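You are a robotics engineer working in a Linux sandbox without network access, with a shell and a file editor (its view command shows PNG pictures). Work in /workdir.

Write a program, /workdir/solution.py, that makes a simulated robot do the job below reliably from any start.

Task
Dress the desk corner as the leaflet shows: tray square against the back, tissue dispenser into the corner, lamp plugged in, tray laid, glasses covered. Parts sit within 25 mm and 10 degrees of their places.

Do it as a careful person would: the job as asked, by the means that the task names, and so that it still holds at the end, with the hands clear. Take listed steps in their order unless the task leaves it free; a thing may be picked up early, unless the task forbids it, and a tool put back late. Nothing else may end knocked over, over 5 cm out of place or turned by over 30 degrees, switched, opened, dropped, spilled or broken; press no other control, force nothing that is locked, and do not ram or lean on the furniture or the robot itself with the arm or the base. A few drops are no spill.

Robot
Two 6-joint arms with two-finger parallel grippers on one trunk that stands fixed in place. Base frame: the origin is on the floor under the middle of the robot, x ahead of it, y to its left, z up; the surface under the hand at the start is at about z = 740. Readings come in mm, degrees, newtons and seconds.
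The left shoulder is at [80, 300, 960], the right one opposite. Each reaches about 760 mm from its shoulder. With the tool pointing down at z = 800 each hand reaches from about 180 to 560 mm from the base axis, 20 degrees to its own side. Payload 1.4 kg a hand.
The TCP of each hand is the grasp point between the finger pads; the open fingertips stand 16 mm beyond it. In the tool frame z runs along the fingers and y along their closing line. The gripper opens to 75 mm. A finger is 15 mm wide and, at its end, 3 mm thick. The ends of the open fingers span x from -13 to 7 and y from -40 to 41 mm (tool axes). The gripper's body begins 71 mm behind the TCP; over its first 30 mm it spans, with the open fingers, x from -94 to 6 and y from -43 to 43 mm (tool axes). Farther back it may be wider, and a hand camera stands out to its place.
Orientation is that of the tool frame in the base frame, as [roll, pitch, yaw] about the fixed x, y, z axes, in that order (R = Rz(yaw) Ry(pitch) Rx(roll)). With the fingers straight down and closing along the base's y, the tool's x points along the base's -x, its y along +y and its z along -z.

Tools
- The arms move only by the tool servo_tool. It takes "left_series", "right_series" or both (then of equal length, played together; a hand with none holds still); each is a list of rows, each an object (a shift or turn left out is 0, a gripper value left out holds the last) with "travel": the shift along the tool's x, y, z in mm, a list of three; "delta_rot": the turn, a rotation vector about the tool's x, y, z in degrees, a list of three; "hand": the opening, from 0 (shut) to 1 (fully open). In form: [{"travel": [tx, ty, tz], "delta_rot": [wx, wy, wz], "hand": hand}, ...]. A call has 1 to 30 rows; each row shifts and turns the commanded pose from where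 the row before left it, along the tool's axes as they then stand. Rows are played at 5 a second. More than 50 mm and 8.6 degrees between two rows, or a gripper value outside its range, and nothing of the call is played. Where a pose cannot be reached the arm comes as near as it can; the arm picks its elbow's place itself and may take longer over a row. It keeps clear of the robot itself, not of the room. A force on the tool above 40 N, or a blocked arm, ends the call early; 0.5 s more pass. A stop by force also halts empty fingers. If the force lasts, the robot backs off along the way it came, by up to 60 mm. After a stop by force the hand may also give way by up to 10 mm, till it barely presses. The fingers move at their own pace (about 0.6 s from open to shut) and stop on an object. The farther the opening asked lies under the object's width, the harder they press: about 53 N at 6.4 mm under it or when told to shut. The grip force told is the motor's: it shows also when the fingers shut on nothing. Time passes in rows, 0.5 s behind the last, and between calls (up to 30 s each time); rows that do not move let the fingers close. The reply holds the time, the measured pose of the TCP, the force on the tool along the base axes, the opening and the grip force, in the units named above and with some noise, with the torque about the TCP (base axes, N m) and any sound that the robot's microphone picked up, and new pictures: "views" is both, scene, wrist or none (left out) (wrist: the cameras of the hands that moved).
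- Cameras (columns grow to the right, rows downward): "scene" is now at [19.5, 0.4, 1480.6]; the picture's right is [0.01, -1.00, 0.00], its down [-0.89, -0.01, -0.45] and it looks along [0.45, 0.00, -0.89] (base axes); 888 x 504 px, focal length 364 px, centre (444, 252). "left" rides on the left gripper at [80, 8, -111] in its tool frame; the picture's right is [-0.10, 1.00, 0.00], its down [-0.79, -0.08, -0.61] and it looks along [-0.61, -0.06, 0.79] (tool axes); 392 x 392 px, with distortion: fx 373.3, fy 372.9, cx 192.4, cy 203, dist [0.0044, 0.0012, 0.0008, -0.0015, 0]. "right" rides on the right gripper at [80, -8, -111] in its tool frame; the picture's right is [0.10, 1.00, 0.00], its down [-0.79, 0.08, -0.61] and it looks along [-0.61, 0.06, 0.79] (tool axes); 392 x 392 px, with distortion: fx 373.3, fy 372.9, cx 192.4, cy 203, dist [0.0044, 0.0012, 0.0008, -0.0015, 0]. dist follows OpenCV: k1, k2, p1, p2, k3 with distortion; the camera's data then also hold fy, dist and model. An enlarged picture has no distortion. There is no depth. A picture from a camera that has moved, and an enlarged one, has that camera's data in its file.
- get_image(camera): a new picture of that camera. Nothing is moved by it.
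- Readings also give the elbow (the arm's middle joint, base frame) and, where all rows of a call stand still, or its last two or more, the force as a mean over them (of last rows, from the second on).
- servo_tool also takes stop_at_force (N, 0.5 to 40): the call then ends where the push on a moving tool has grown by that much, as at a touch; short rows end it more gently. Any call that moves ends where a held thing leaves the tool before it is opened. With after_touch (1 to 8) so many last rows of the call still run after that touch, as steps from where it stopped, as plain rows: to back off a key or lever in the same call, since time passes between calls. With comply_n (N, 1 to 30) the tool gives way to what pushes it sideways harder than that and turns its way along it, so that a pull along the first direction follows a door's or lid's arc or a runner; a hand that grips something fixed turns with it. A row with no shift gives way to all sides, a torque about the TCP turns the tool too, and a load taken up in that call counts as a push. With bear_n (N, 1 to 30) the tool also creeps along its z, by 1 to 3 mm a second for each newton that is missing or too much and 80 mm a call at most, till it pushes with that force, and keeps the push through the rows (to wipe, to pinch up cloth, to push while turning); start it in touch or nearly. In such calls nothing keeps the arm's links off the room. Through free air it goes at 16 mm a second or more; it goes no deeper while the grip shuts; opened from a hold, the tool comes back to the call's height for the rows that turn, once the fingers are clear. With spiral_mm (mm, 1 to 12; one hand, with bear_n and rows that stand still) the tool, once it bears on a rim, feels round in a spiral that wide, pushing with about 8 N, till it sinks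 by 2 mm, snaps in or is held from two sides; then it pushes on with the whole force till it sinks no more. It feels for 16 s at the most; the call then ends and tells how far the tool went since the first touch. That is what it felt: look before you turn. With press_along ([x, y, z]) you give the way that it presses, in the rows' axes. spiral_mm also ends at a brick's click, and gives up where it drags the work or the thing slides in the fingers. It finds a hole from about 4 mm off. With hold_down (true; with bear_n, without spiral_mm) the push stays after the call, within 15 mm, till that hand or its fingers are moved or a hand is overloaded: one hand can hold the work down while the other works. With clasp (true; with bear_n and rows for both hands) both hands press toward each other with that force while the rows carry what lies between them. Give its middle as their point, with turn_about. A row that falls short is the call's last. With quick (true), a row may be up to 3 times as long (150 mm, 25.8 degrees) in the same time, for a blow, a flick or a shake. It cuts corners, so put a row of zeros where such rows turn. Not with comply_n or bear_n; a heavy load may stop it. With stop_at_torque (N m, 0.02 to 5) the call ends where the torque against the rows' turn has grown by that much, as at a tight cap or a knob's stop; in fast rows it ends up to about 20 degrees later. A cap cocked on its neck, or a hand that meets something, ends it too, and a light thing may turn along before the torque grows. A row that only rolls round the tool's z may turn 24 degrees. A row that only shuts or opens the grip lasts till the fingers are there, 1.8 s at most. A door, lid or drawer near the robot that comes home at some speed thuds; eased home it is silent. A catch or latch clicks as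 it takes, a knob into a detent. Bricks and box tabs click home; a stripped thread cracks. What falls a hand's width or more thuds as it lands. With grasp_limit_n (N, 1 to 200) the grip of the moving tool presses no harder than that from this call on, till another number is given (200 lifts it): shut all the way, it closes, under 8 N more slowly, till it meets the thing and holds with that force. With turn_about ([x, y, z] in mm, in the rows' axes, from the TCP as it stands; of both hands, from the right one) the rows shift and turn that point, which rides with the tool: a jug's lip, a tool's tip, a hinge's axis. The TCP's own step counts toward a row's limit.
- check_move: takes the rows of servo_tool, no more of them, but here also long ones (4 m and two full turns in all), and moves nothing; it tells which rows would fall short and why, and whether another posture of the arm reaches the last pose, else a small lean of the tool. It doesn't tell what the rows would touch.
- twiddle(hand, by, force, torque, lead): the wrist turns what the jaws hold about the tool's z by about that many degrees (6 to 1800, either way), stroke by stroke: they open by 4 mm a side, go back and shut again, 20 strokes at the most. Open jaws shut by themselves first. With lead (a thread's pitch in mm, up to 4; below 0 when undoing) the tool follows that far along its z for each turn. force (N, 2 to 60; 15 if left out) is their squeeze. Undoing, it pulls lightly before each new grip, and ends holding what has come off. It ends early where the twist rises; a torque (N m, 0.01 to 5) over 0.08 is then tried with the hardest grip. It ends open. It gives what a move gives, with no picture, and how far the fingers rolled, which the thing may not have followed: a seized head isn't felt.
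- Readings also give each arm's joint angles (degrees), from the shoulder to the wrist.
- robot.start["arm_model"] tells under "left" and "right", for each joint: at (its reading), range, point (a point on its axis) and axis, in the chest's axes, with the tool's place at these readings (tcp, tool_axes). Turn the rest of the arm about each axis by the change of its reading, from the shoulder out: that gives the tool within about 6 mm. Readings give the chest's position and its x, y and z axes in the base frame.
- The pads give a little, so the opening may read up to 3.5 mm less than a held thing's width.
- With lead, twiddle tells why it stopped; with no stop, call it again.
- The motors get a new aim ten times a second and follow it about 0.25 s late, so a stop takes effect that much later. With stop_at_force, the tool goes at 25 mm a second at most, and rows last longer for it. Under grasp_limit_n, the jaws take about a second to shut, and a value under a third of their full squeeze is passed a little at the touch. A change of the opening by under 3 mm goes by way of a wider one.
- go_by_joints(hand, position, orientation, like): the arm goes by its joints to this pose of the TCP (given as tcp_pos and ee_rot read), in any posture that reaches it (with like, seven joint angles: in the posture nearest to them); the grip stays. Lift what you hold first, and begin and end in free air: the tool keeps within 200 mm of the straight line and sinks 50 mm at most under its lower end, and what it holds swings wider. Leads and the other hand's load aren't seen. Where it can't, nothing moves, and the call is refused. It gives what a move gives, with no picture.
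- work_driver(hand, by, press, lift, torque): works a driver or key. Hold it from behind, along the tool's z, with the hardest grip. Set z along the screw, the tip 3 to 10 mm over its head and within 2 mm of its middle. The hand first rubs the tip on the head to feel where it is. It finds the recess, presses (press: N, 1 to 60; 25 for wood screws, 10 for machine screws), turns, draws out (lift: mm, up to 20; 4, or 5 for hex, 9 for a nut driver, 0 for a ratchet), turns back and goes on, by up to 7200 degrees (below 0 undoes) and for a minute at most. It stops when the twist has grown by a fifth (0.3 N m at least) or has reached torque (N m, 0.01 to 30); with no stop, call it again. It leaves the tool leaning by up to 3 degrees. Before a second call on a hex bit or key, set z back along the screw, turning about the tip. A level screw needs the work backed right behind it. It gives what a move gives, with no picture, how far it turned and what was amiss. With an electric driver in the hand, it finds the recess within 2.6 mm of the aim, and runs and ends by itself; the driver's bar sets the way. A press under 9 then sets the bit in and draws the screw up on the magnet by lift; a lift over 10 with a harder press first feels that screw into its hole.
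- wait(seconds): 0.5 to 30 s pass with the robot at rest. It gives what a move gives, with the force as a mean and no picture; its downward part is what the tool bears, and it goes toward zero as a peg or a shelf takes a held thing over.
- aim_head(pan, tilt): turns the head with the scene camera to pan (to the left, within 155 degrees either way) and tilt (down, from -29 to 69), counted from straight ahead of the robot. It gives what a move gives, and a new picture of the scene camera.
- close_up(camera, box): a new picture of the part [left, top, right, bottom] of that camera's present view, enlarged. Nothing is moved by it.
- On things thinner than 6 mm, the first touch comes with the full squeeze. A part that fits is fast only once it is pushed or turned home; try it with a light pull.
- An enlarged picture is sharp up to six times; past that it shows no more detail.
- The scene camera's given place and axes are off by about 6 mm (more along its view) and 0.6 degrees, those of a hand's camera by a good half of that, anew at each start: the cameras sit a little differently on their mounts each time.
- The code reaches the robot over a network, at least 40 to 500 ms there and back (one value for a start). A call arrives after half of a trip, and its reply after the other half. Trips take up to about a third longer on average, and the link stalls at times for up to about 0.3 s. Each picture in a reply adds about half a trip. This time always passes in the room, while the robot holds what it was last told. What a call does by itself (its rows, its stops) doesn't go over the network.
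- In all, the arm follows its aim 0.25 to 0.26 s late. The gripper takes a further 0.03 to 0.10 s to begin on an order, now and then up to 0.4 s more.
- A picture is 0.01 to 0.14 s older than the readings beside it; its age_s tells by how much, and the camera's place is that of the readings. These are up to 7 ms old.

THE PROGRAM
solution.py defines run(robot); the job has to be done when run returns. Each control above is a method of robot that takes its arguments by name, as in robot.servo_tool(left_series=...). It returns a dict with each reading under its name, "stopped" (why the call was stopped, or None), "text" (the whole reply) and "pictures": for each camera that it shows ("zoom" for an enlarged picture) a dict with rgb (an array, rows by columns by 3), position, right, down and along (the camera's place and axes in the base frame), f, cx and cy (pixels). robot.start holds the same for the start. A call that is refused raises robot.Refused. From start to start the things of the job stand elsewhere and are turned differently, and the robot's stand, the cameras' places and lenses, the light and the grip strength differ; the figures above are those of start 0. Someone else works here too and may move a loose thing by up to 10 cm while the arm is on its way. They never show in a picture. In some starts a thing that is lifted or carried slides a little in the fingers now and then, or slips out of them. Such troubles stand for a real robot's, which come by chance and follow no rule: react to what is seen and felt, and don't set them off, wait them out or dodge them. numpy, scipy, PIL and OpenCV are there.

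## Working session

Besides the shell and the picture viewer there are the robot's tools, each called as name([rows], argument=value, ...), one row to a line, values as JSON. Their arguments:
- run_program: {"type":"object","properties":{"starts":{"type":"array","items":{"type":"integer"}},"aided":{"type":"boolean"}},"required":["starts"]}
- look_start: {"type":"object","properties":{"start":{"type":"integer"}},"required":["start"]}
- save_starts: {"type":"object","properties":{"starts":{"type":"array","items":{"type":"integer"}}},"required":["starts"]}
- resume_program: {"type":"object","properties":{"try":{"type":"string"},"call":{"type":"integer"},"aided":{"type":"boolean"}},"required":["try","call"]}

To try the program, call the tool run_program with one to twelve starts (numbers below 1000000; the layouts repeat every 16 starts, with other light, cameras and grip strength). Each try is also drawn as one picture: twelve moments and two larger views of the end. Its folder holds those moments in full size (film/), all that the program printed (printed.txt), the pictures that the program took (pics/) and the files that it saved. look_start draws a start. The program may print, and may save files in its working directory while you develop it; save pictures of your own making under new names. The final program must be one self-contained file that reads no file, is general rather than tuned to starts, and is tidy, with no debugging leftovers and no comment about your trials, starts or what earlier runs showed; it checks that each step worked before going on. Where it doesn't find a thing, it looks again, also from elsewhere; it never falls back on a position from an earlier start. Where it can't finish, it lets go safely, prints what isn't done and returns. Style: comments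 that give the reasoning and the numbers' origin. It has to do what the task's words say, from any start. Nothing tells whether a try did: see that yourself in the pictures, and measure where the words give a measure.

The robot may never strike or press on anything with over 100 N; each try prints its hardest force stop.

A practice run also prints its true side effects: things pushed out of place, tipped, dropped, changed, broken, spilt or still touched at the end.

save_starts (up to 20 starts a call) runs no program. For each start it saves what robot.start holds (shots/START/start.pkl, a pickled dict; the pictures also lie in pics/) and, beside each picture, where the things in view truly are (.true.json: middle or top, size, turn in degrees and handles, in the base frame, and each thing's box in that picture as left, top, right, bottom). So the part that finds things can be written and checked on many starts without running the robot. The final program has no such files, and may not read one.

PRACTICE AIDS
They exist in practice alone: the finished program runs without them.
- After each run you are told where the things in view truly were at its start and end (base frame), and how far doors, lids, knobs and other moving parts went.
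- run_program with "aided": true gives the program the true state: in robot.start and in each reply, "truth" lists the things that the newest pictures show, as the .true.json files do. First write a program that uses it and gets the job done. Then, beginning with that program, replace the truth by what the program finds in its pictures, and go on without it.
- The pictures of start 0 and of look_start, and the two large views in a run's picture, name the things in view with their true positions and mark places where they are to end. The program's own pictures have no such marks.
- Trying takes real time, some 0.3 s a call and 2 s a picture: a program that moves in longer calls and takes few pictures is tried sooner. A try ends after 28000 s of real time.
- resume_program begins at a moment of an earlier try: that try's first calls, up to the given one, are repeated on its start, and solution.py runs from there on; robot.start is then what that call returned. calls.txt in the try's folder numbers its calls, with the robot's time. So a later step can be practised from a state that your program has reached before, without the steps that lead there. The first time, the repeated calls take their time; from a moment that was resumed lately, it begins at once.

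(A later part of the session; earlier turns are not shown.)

```bash
cd /workdir; ls; ls src tmp | head -120; wc -l src/*.py; ls runs | tail -20
```

```text
data
pics
runs
shots
solution.py
src
start0
tmp
src:
a_geometry.py
b_vision.py
c_things.py
d_kinematics.py
e_arm.py
f_desk.py
g_plan.py
h_task.py

tmp:
a.png
armpic.py
b.png
base0.py
build.py
cams.pkl
chk.py
col.py
dev.py
dev.txt
dims.pkl
e1.py
e2.py
e3.py
e4.py
ed.py
fing.pkl
fing.py
fing2.py
geo.py
hp.pkl
hp.py
kin0.py
km.py
km2.py
l1.py
l2.py
lag.py
lampfit.py
lay.py
lays.pkl
lays.py
leaf.py
m0.png
m1.png
m1.py
m2.png
m3.png
mont.py
o1.txt
o2.txt
o3.txt
off.py
old_a.py
old_b.py
p.py
p1.txt
p2.txt
plan.py
q.py
q2.py
s1.py
s2.py
sh.py
solution_keep.py
src_027
src_bak_037
src_bak_046
starts.py
t1.py
t2.py
t3.py
t4.py
t5.py
theld.py
thold.pkl
thold.py
thunt.py
tplan.py
tsurvey.py
v.py
w.py
w2.py
w3.py
x0.py
x1.py
x2.py
x3.py
x4.py
x5.py
x6.py
x7.py
x8.py
x9.py
   193 src/a_geometry.py
   299 src/b_vision.py
   258 src/c_things.py
   124 src/d_kinematics.py
   252 src/e_arm.py
   296 src/f_desk.py
   217 src/g_plan.py
   548 src/h_task.py
  2187 total
047_start5
047_start6
047_start7
048_start10
048_start11
048_start12
048_start13
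048_start14
048_start15
048_start3
048_start5
048_start8
048_start9
049_start0
049_start10
049_start11
049_start14
049_start4
049_start5
049_start8
```

```bash
cd /workdir; cat src/h_task.py
```

```text
# ---------------------------------------------------------------------------
# The job
# ---------------------------------------------------------------------------
class Step:
    """A place on the leaflet, in the corner's frame, and the things that can fill it."""

    def __init__(self, name, things, corner, x, y, z, on=None):
        self.name, self.things, self.home, self.on = name, things, corner.T @ shift(x, y, z), on
        self.rounds, self.tries, self.accepted = 0, 0, False  # rounds: moves of any kind; tries: those into the place
        for thing in things:
            thing.homes.append(self.home)

    def goal(self):
        under = self.on and self.on.filled_by(1)
        return shift(*(under.T - self.on.home)[:2, 3]) @ self.home if under else self.home

    def filled_by(self, share):
        """The thing that sits here within this share of the task's 25 mm and 10 degrees."""
        for thing in self.things:
            if thing.T is not None:
                off = inv(self.goal()) @ thing.T
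                turned = abs(wrap(yaw_of(off), thing.period)) if thing.period else 0
                if norm(off[:3, 3]) < share * thing.allowance and max(turned, tilt_of(off)) < share * 10 * DEG:
                    return thing
        return None

    def done(self):
        """Well inside the limits is wanted; once it was, or after three tries, inside them will do."""
        thing = self.filled_by(0.85 if self.accepted or self.tries >= 3 else 0.4)
        self.accepted = thing is not None and (thing.snapped or not isinstance(thing, Lamp))
        return self.accepted


class Plug:
    """The held lamp at the socket; a depth counts from where the pins' tips meet the socket's face."""

    def __init__(self, arm, home):
        self.arm, self.home = arm, home

    def at(self, depth):
        return self.home @ shift(min(depth, Lamp.PINS) - Lamp.PINS)

    def hand_at(self, depth, offsets=np.eye(4)):
        return self.at(depth) @ offsets @ inv(self.arm.hold)

    @property
    def depth(self):
        return apply(inv(self.at(0)) @ self.arm.held.T, Lamp.TIPS)[0] - Lamp.TIPS[0]

    def press(self, force, depth):
        self.arm.carry(self.at(depth), 1.5, force * self.home[:3, 0] + Lamp.weight * UP, Lamp.TIPS)
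        print("DEV tips", apply(inv(self.at(0)) @ self.arm.held.T, Lamp.TIPS) - Lamp.TIPS, force, _terr(self.arm.held))

    def enters(self):
        """Under a light push the pins go in by 7 mm or so, where they meet the contacts."""
        for force in (2.5, 5, 8):
            self.press(force, max(self.depth, 0))
        return self.depth > 4.5

    def feels_for_holes(self):
        """Slide the tips over the face in a spiral, wider upward where the sight is less sure."""
        self.press(3, self.depth)
        t = np.linspace(0, 1, 60)
        offsets = shift(0, 4 * t * np.sin(7 * math.pi * t), 6 * t * np.cos(7 * math.pi * t))
        self.arm.follow(self.arm.postures(self.hand_at(self.depth, offsets), 2)[0], 2)
        return self.enters()

    def rock(self):
        """Keep up the push and circle by 1.5 degrees about the tips, which frees pins that jam askew."""
        t = np.linspace(0, 1, 40)
        swell = 1.5 * DEG * np.sin(math.pi * t)
        turns = turn(1, swell * np.cos(4 * math.pi * t)) @ turn(2, swell * np.sin(4 * math.pi * t))
        poses = self.hand_at(self.depth + 1, shift(*Lamp.TIPS) @ turns @ shift(*-Lamp.TIPS))
        self.arm.follow(self.arm.postures(poses, 2)[0], GENTLE)


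class Job:
    def __init__(self, robot):
        self.robot, self.desk = robot, Desk(robot)
        self.arms, self.steps, self.finished = [Arm(robot, side) for side in SIDES], [], False
        self.looks_left = 120  # for lost things

    def list_steps(self):
        """The leaflet's steps in its order; the places were measured on its plan of the desk."""
        desk, corner, floor = self.desk, self.desk.corner, Tray.FLOOR
        sides = (("left", 105), ("right", -105))
        glasses = [Step(f"the {side} tumbler", desk.tumblers, corner, -180, y, floor) for side, y in sides]
        self.steps = [Step("the tray", [desk.tray], corner, -133.5, 0, 0),
                      Step("the tissue dispenser", [desk.dispenser], corner, -114, 336, 0),
                      Step("the lamp", [desk.lamp], corner, -23.5, 0, 53.5),
                      *[Step(f"the {side} bottle", desk.bottles, corner, -64, y, floor) for side, y in sides],
                      Step("the remote", [desk.remote], corner, -149, 0, floor), *glasses,
                      *[Step(f"the {side} cover", desk.covers, corner, -180, y, floor + Cover.SEAT, glass)
                        for (side, y), glass in zip(sides, glasses)]]

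    # -- getting about ------------------------------------------------------
    def go(self, arm, T):
        self.park(*[other for other in self.arms if other is not arm])
        arm.follow(plan_route(arm, T, self.desk.solids(arm.held)), STEADY if arm.held else BRISK)

    def park(self, *arms):
        for arm in arms:
            if not arm.is_parked:
                goal = tool_at(arm.side, arm.parked) @ arm.error(arm.parked)
                arm.follow(plan_route(arm, goal, self.desk.solids(arm.held)), BRISK)
                arm.reset_aim(arm.parked)

    def look(self, arm, wanted=None):
        """Glance with the hand camera; unless a board hides it, the wanted thing has to be where expected."""
        view, sightings = self.desk.glance(arm)
        if wanted in sightings and sightings[wanted].gone:
            wanted.lose()
            self.desk.seek([view], [wanted], 5)
            raise Trouble(f"the {wanted.name} is not where it was")
        view.doubt = np.array([2, 2, 2, 0.3 * DEG, 0.3 * DEG, 0.3 * DEG])  # how well hand views agree
        return view

    def vantages(self, arm, radii, turns, cants):
        """Poses high over the desk, from which the hand camera looks down."""
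        choices = grid(range(-60, 61, 20), radii, (950, 1010), turns, (-15, 0, 15, 30), cants)
        if self.desk.leaflet.T is None:  # it is the one thing that stands this high, at the back of the desk
            choices = choices[choices[:, 1] <= 330]
        poses = from_polar(arm.side, choices * (DEG, 1, 1, DEG, DEG, DEG))
        poses = poses[joints_for(arm.side, poses)[1] > 0]
        q, slack = arm.postures(poses)
        return poses[(slack > 4 * DEG) & (arm.clearance(q, OPEN, self.desk.solids()) > 30)]

    def shown_from(self, arm, poses, points):
        """For each pose, how well the hand camera would show each point between and above the fingers."""
        shown, hulls = [], self.desk.hulls()
        for camera in poses @ arm.mount:
            right, down, ahead = apply(inv(camera), points).T
            seen = (np.abs(right) < 0.42 * ahead) & (down > -0.45 * ahead) & (down < 0.02 * ahead)
            seen[seen] = in_sight(camera[:3, 3], points[seen], hulls, -3)
            shown.append(seen * np.minimum(420 / norm(points - camera[:3, 3]), 1) ** 5)  # farther off, they blur
        return np.array(shown)

    def tour(self, points, worth, count):
        """Bring a hand, look after look, to where it shows most of the points' present worth."""
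        # Only a hand that is turned or canted brings its camera far enough to see down behind the boards.
        poses = [self.vantages(arm, (230, 300, 400, 470, 530), (-100, -60, 0, 60, 100), (-25, 0, 25))
                 for arm in self.arms]
        shown = np.vstack([self.shown_from(arm, own, points) for arm, own in zip(self.arms, poses)])
        options = [(arm, T) for arm, own in zip(self.arms, poses) for T in own]
        eyes, unseen = (np.vstack(poses) @ self.arms[0].mount)[:, :3, 3], np.ones(len(points))
        for _ in range(count):
            k = (shown @ (worth * unseen) * [1 if arm.is_parked else 1.5 for arm, _ in options]).argmax()
            unseen *= 1 - 0.9 * shown[k]
            shown *= np.minimum(norm(eyes - eyes[k]) / 100, 1)[:, None]  # a look from near by would tell little new
            self.go(*options[k])
            yield options[k][0]

    def get_bearings(self, arm, marks):
        """Learn the arm's errors from three far-apart views of these points of known things."""
        poses = self.vantages(arm, (250, 330, 410), (-50, 0, 50), [0])
        merit, q = np.sqrt(self.shown_from(arm, poses, marks).sum(1)), arm.postures(poses)[0]
        for _ in range(3):
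            k = merit.argmax()
            self.go(arm, poses[k])
            self.look(arm)
            merit *= np.minimum(norm(q - q[k]) / (70 * DEG), 1)

    def find_corner_by_hand(self):
        """Without the head camera: spot the socket, then learn both arms' errors and its true place together.

        The corner is taken to be where it was spotted, and each arm's foot to be off instead.  As
        the feet stand where they should on the whole, their mean error is then the corner's.
        """
        desk = self.desk
        sockets = grid(range(400, 801, 50), range(-300, 401, 50), [DESK_Z + 85])
        for first in self.tour(sockets, np.exp(-(norm(sockets - sockets.mean(0)) / 250) ** 2), 8):
            desk.spot_corner(first)
            if desk.corner.T is not None:
                break
        else:
            raise Trouble("the socket is not in sight")
        arms = sorted(self.arms, key=lambda arm: arm is not first)
        first.loosen_foot(np.array([30, 30, 3 * DEG]))
        arms[1].loosen_foot(FOOT_SIZES)
        self.look(first)
        for count in (1, 2):
            self.get_bearings(arms[count - 1], apply(desk.corner.T, Corner.samples[:, :3]))
            back = inv(twist(np.mean([twist_of(arm.foot_error) for arm in arms[:count]], 0)))
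            desk.corner.T = back @ desk.corner.T
            for arm in arms[:count]:
                arm.foot_error = back @ arm.foot_error
            print("DEV corner", desk.corner.T[:3, 3], yaw_of(desk.corner.T) / DEG, twist_of(back)[[0, 1, 5]] * (1, 1, 57))

    def hunt(self, wanted):
        """Look for things with the hand cameras, first where they were and where the head camera can't see.

        One picture shows little and may deceive, so all are judged together till they bear out each thing.
        """
        desk, views = self.desk, []
        places = np.vstack([desk.places(30, 20) + z * UP for z in (15, 110)])
        odds = np.where(in_sight(HEAD, places, desk.hulls()) & (desk.scene_pose is not None), 0.03, 1)
        for thing in wanted:
            if thing.lost_at is not None:  # it may have been moved by 100 mm
                odds *= 1 + 30 * np.exp(-(norm((places - thing.lost_at)[:, :2]) / 100) ** 2)
        behind = apply(inv(desk.corner.T), places)[:, 0]
        if desk.leaflet in wanted:  # it stands farther back than the board, the others seldom do
            odds = 1.0 * (behind > 50)
        else:
            odds *= np.exp(-np.maximum(behind, 0) / 100)
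        worth = odds.copy()
        for arm in self.tour(places, worth, min(24, self.looks_left)):
            self.looks_left -= 1
            views.append(self.look(arm))
            wanted = desk.seek(views, wanted, 5)
            if not wanted:
                return
            if any(thing.T is None for thing in wanted):
                worth[:] = odds
            else:
                worth[:] = gaps([solid for t in wanted for solid in t.solids_at(t.T)], places[:, None], 0) < 20

    def inspect(self, things):
        """See with the hand cameras whether these things are where they are believed to be."""
        for thing in things:
            thing.doubt = max(thing.doubt, 2)
        tops = [apply(thing.T, thing.skin[thing.skin[:, 2] == thing.skin[:, 2].max()]) for thing in things]
        points, owners = np.vstack(tops), np.repeat(things, [len(top) for top in tops])
        worth, misses = np.concatenate([np.full(len(top), 1 / len(top)) for top in tops]), Counter()
        for arm in self.tour(points, worth, 2 + len(things)):
            for thing, sighting in self.desk.glance(arm)[1].items():
                misses[thing] += thing in things and sighting.gone and sighting.visible > 0.4
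                if misses[thing] >= 2:  # from one side the light may deceive
                    thing.lose()
            worth *= [thing.T is not None and thing.doubt > 1 for thing in owners]
            if not worth.any():
                return

    # -- taking and leaving -------------------------------------------------
    def take(self, arm, thing, grasp, turned=0.0):
        swing, arm.grasp = turn(2, turned) @ grasp.swing, grasp
        in_thing = swing @ grasp.T
        arm.grip(grasp.opening)
        T = thing.T @ in_thing
        self.go(arm, plan_approach(arm, T, apply(T, PINCH), self.desk.solids(thing)))
        self.look(arm, thing)
        # A second look from close by, with the fingers not yet round it.
        T = thing.T @ in_thing
        arm.reach(between(arm.T, T, 3)[1])
        self.look(arm, thing)
        T = thing.T @ in_thing
        arm.reach(T, 8)
        arm.settle(T)
        miss = twist_of(inv(arm.T) @ T)
        if norm(miss[:3]) > 5:
            raise Trouble(f"the fingers met something on the way to the {thing.name}")
        arm.grip(0 if grasp.opening > grasp.size else OPEN, thing.squeeze)
        print("DEV took", thing.name, arm.width, miss[:3])
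        if not grasp.fits(arm.width):
            raise Trouble(f"the {thing.name} was not caught")
        # The pads centre it and square it; what is left of the miss lies in their plane.
        thing.T = thing.T @ swing
        arm.held = thing
        arm.hold = arm.first_hold = twist(miss * (1, 0, 1, 0, 1, 0)) @ inv(grasp.T)

    def leave(self, arm, T):
        """Let go of the load, which rests in the pose T, and draw back."""
        thing, grasp = arm.held, arm.grasp
        arm.relax()
        arm.held, thing.T, thing.doubt = None, T, 3
        arm.grip(grasp.opening)
        arm.reach(plan_approach(arm, arm.T, apply(arm.T, PINCH), self.desk.solids(thing)), 10)
        self.look(arm)

    def stand(self, arm, height):
        self.leave(arm, standing(*arm.held.T[:2, 3], height, yaw_of(arm.held.T)))

    def lower(self, arm, place, height):
        """From this height over the place, bring the load down till it rests there."""
        above = shift(0, 0, height) @ place
        arm.carry(above)
        arm.settle(above @ inv(arm.hold))
        arm.carry(place, 3)
        arm.carry(place, push=-1.5 * UP)
        print("DEV put", arm.held.name, twist_of(inv(place) @ arm.held.T) * (1, 1, 1, 57, 57, 57))
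        if arm.held.T[2, 3] - place[2, 3] > 4:  # it may only have sunk in the fingers
            self.look(arm)
        return arm.held.T[2, 3] - place[2, 3] < 5

    def set_down(self, arm, place):
        self.go(arm, shift(0, 0, LIFT) @ place @ inv(arm.hold))
        self.look(arm)
        if not self.lower(arm, place, 7):
            self.desk.uneven.append(place)
            raise Trouble(f"something lies under the {arm.held.name}")

    def transfer(self, move, step=None):
        arm, thing, desk = move.arm, move.thing, self.desk
        print("DEV move", arm.side, thing.name, round(move.cost, 1), move.place[:3, 3], move.final, thing.grasps.index(move.grasp))
        self.take(arm, thing, move.grasp, move.take_turn)
        arm.carry(shift(0, 0, LIFT) @ thing.T, 8)
        self.look(arm)
        if move.final:
            step.tries += 1
        if move.final and thing is desk.lamp:
            return self.insert_pins(arm, step.goal())
        if move.final and step.on:
            return self.cover(arm, move.place, step)
        if move.final and thing is desk.dispenser:
            # It comes down clear of both boards and is then slid against them.
            into_corner = desk.corner.T[:3, :3] @ (1, 1, 0)
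            self.set_down(arm, shift(*-14 * into_corner) @ move.place)
            arm.carry(move.place, 3, 0.7 * into_corner)
            arm.carry(move.place, push=2.5 * into_corner - UP)
        else:
            self.set_down(arm, move.place)
        self.stand(arm, move.place[2, 3])

    def insert_pins(self, arm, home):
        """Line the lamp's pins up by sight and feed them in till the socket holds it."""
        plug = Plug(arm, home)
        self.go(arm, plug.hand_at(-45))
        self.look(arm)
        for _ in range(3):
            for gap in (14, 5):
                arm.carry(plug.at(-gap))
                self.look(arm)
            arm.settle(plug.hand_at(-3), 0.5)
            self.look(arm)
            plug.press(0, 0)
            if plug.enters() or plug.feels_for_holes():
                break
        else:
            raise Trouble("the lamp's pins did not find their holes")
        for force in (12, 15):  # more would bend this leaning hand's soft wrist away
            if force == 12 or plug.depth < 8:
                self.attempt(plug.press, force, plug.depth + 1)
        plug.press(0, plug.depth)
        self.leave(arm, plug.at(Lamp.PINS if arm.held.snapped else plug.depth))

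    def press_home(self, step):
        """Take the lamp anew with a nearly level hand, and rock it in until it is heard to snap."""
        lamp, solids = self.desk.lamp, self.desk.solids(self.desk.lamp)
        arm = min(self.arms, key=lambda arm: grasp_costs(arm, lamp, [lamp.LEVEL], lamp.T[None], solids)[0].min())
        self.take(arm, lamp, lamp.LEVEL)
        self.look(arm)
        plug = Plug(arm, step.goal())
        for force in (8, 12, 14, 16, 18, 20, 22):  # the contacts give way at 14 to 18 N
            if not lamp.snapped:
                plug.press(force, plug.depth + 1)
            if not lamp.snapped and force >= 12:
                plug.rock()
        plug.press(0, plug.depth)
        self.leave(arm, plug.at(Lamp.PINS if lamp.snapped else plug.depth))

    def cover(self, arm, place, step):
        """The cover has 2.5 mm of play on the glass, so it is lined up by sight from just above."""
        def seat():
            return shift(*(step.goal() - place)[:3, 3]) @ place

        self.go(arm, shift(0, 0, LIFT) @ seat() @ inv(arm.hold))
        self.look(arm)
        for _ in range(3):
            arm.carry(shift(0, 0, 24) @ seat())
            self.look(arm)
            arm.settle(shift(0, 0, 22) @ seat() @ inv(arm.hold))
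            self.look(arm)
            if self.lower(arm, seat(), 20):
                return self.stand(arm, place[2, 3])
        raise Trouble("the cover does not go over the glass")

    def boxes_in(self, solids, thing):
        """Whether these solids would touch the thing, or leave no good grasp of it."""
        gap = gaps(solids, apply(thing.T[None], thing.skin), 0)[0]
        if not 10 < gap < FAR:
            return gap < FAR
        now, then = [min(take_costs(arm, thing, self.desk.solids(thing) + more)[0].min() for arm in self.arms)
                     for more in ([], solids)]
        return then > now + 4

    def move_aside(self, thing, keep_out=()):
        wanted = [solid for step in self.steps[1:] if thing not in step.things
                  for solid in step.things[0].solids_at(step.home)]
        move = plan_move(self.desk, self.arms, thing, [], [*keep_out, *wanted])
        if move is None:
            raise Trouble(f"the {thing.name} is in the way and can't be moved")
        self.transfer(move)

    def slide_tray(self, step):
        desk, tray = self.desk, self.desk.tray
        way, blockers = plan_slide(desk)
        if blockers:
            return self.move_aside(blockers[0], [Tray.bulk.at(T) for T in way])
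        options = []
        for arm in self.arms:
            costs = grasp_costs(arm, tray, tray.grasps, way, desk.solids(tray))[0]
            for grasp, cost in zip(tray.grasps, costs.T):
                count = np.r_[cost, np.inf].argmax()  # how far along the way this grasp can follow
                if count > 3:
                    from_front = apply(inv(desk.corner.T) @ way[-1] @ grasp.T, PINCH)[0] < -240
                    merit = count + (4 + 2 * from_front) * (count == len(way)) - cost[0] - cost[:count].mean()
                    options.append((merit, arm, grasp, count))
        if not options:
            raise Trouble("no rim of the tray can be reached")
        _, arm, grasp, count = max(options, key=lambda option: option[0])
        print("DEV slide", arm.side, count, tray.grasps.index(grasp), grasp.T[:3, 3])
        self.take(arm, tray, grasp)
        moved = np.cumsum(np.r_[0, norm(np.diff(apply(way, tray.skin), axis=0)).max(1)])[:count]
        for leg in np.unique(moved // 50):  # after each 50 mm, see how it has slewed in the grip
            place = way[:count][moved // 50 == leg][-1]
            arm.carry(place, 8, Tray.DRAG * unit((place - tray.T)[:3, 3]), np.zeros(3))
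            self.look(arm)
            print("DEV tray", (tray.T - place)[:2, 3], twist_of(inv(arm.T) @ tray.T @ inv(arm.hold))[2:] * (1, 57, 57, 57), _terr(tray))
        if count == len(way):
            step.tries += 1
            arm.carry(way[-1], push=4.5 * desk.corner.T[:3, 0], point=np.zeros(3))  # the board squares it
            print("DEV tray", (tray.T - place)[:2, 3], _terr(tray))
        self.stand(arm, DESK_Z)

    # -- the whole ------------------------------------------------------------
    def work_on(self, step):
        desk = self.desk
        placed = [other.filled_by(0.85) for other in self.steps if other is not step]
        things = [thing for thing in step.things if thing not in placed]
        if all(thing.T is None for thing in things):
            raise Trouble(f"{step.name} can't be found")
        if things[0] is desk.tray:
            return self.slide_tray(step)
        if things[0] is desk.lamp and step.filled_by(1):
            return self.press_home(step)
        goal = step.goal()
        for other in desk.known(desk.corner, desk.leaflet, desk.tray, *placed):
            if other not in things and self.boxes_in(things[0].solids_at(goal), other):
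                return self.move_aside(other)
        goals = [goal, goal @ turn(2, math.pi)] if things[0].period == math.pi else [goal]
        moves = [plan_move(desk, self.arms, thing, goals) for thing in things if thing.T is not None]
        move = min(filter(None, moves), key=lambda move: move.cost, default=None)
        if move is None:
            raise Trouble(f"no way was found to bring {step.name}")
        self.transfer(move, step)

    def put_away(self, arm):
        """Stand the load at the nearest free place that the grasp allows."""
        thing = arm.held
        if not thing.lifted:
            return self.stand(arm, DESK_Z)
        if thing is self.desk.lamp and norm((thing.T - thing.homes[0])[:3, 3]) < 30:  # its pins may be in the socket
            plug = Plug(arm, thing.homes[0])
            if plug.depth < 8:
                arm.carry(plug.at(-14))
            if plug.depth >= 8:  # the socket holds it
                return self.leave(arm, plug.at(plug.depth))
        self.attempt(arm.carry, shift(0, 0, 20) @ thing.T)
        places, costs = stopovers(self.desk, thing, [])
        more, turns = grasp_costs(arm, thing, [arm.grasp], places, self.desk.solids(thing), 30 * DEG)
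        k = (costs + more[:, 0]).argmin()
        self.set_down(arm, places[k] @ turn(2, turns[k, 0]))
        self.stand(arm, places[k, 2, 3])

    def let_down(self, arm):
        """The last resort: straight down till the load bears on something; there it is given up."""
        drop = arm.held.T[2, 3] - DESK_Z
        arm.forget_load()
        arm.reach(shift(0, 0, -drop) @ arm.T, GENTLE, stop_at_force=8)

    def draw_back(self, arm):
        if not arm.is_parked:
            arm.relax()
            arm.grip(arm.grasp.opening if arm.grasp else OPEN)
            arm.reach(plan_approach(arm, arm.T, apply(arm.T, PINCH), self.desk.solids()), 10)

    def attempt(self, action, *arguments):
        """Returns whether the action went through."""
        try:
            action(*arguments)
            return True
        except (Trouble, self.robot.Refused) as trouble:
            print(trouble)
            return False

    def recover(self):
        """Empty the hands and draw them back from whatever they were at."""
        for arm in self.arms:
            clear = False
            arm.mishaps[arm.grasp] += not arm.is_parked
            for way_out in (self.put_away, self.put_away, self.let_down):
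                if arm.held and not arm.grasp.fits(arm.width):
                    arm.forget_load()
                if arm.held:
                    clear = self.attempt(way_out, arm) and way_out == self.put_away
            if not clear:
                self.attempt(self.draw_back, arm)

    def prepare(self):
        for arm in self.arms:  # the hands start over a desk of which nothing is known, so they rise before they swing
            arm.follow(np.linspace(arm.q, np.r_[arm.q[0], arm.parked[1:]], 12), BRISK)
            arm.reset_aim(arm.parked)
            arm.calibrate_mount()
        if "head pan, tilt" in self.robot.start:  # else the scene camera is one far off in the room
            self.desk.find_corner()
        if self.desk.corner.T is None:
            self.find_corner_by_hand()
        self.list_steps()

    def survey(self, things):
        """Look over the desk; without the head camera, over these things only."""
        self.park(*self.arms)
        if self.desk.scene_pose is not None:
            self.desk.survey()
        elif things:
            self.inspect(things)
            self.park(*self.arms)

    def open_steps(self):
        return [step for step in self.steps if not step.done()]

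    def next_move(self):
        """Look over the desk and make one move toward the first step that isn't done."""
        desk = self.desk
        loose = desk.known(desk.corner, desk.leaflet)
        self.survey([thing for thing in loose if thing.doubt > 1 or not self.open_steps()])
        steps = self.open_steps()
        self.finished = not steps or steps[0].rounds >= 10
        if not self.finished:
            steps[0].rounds += 1
            if desk.missing():  # all of them, lest a load is set on one
                self.hunt(desk.missing())
            self.work_on(steps[0])

    def work(self):
        desk = self.desk
        for arm in self.arms if desk.scene_pose is not None else ():
            marks = np.vstack([apply(thing.T, thing.skin[::3]) for thing in desk.known(desk.leaflet)])
            if not self.attempt(self.get_bearings, arm, marks):
                self.recover()
        if desk.leaflet.T is None and not self.attempt(self.hunt, [desk.leaflet]):
            self.recover()
        troubles = 0
        while not self.finished and troubles < 20:
            if not self.attempt(self.next_move):
                troubles += 1
                self.recover()


def run(robot):
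    job = Job(robot)
    if not job.attempt(job.prepare):
        print("Not done: the whole job")
        return
    job.work()
    left = [step.name for step in job.open_steps()]
    print("Not done: " + ", ".join(left) if left else "The desk corner is dressed.")
```

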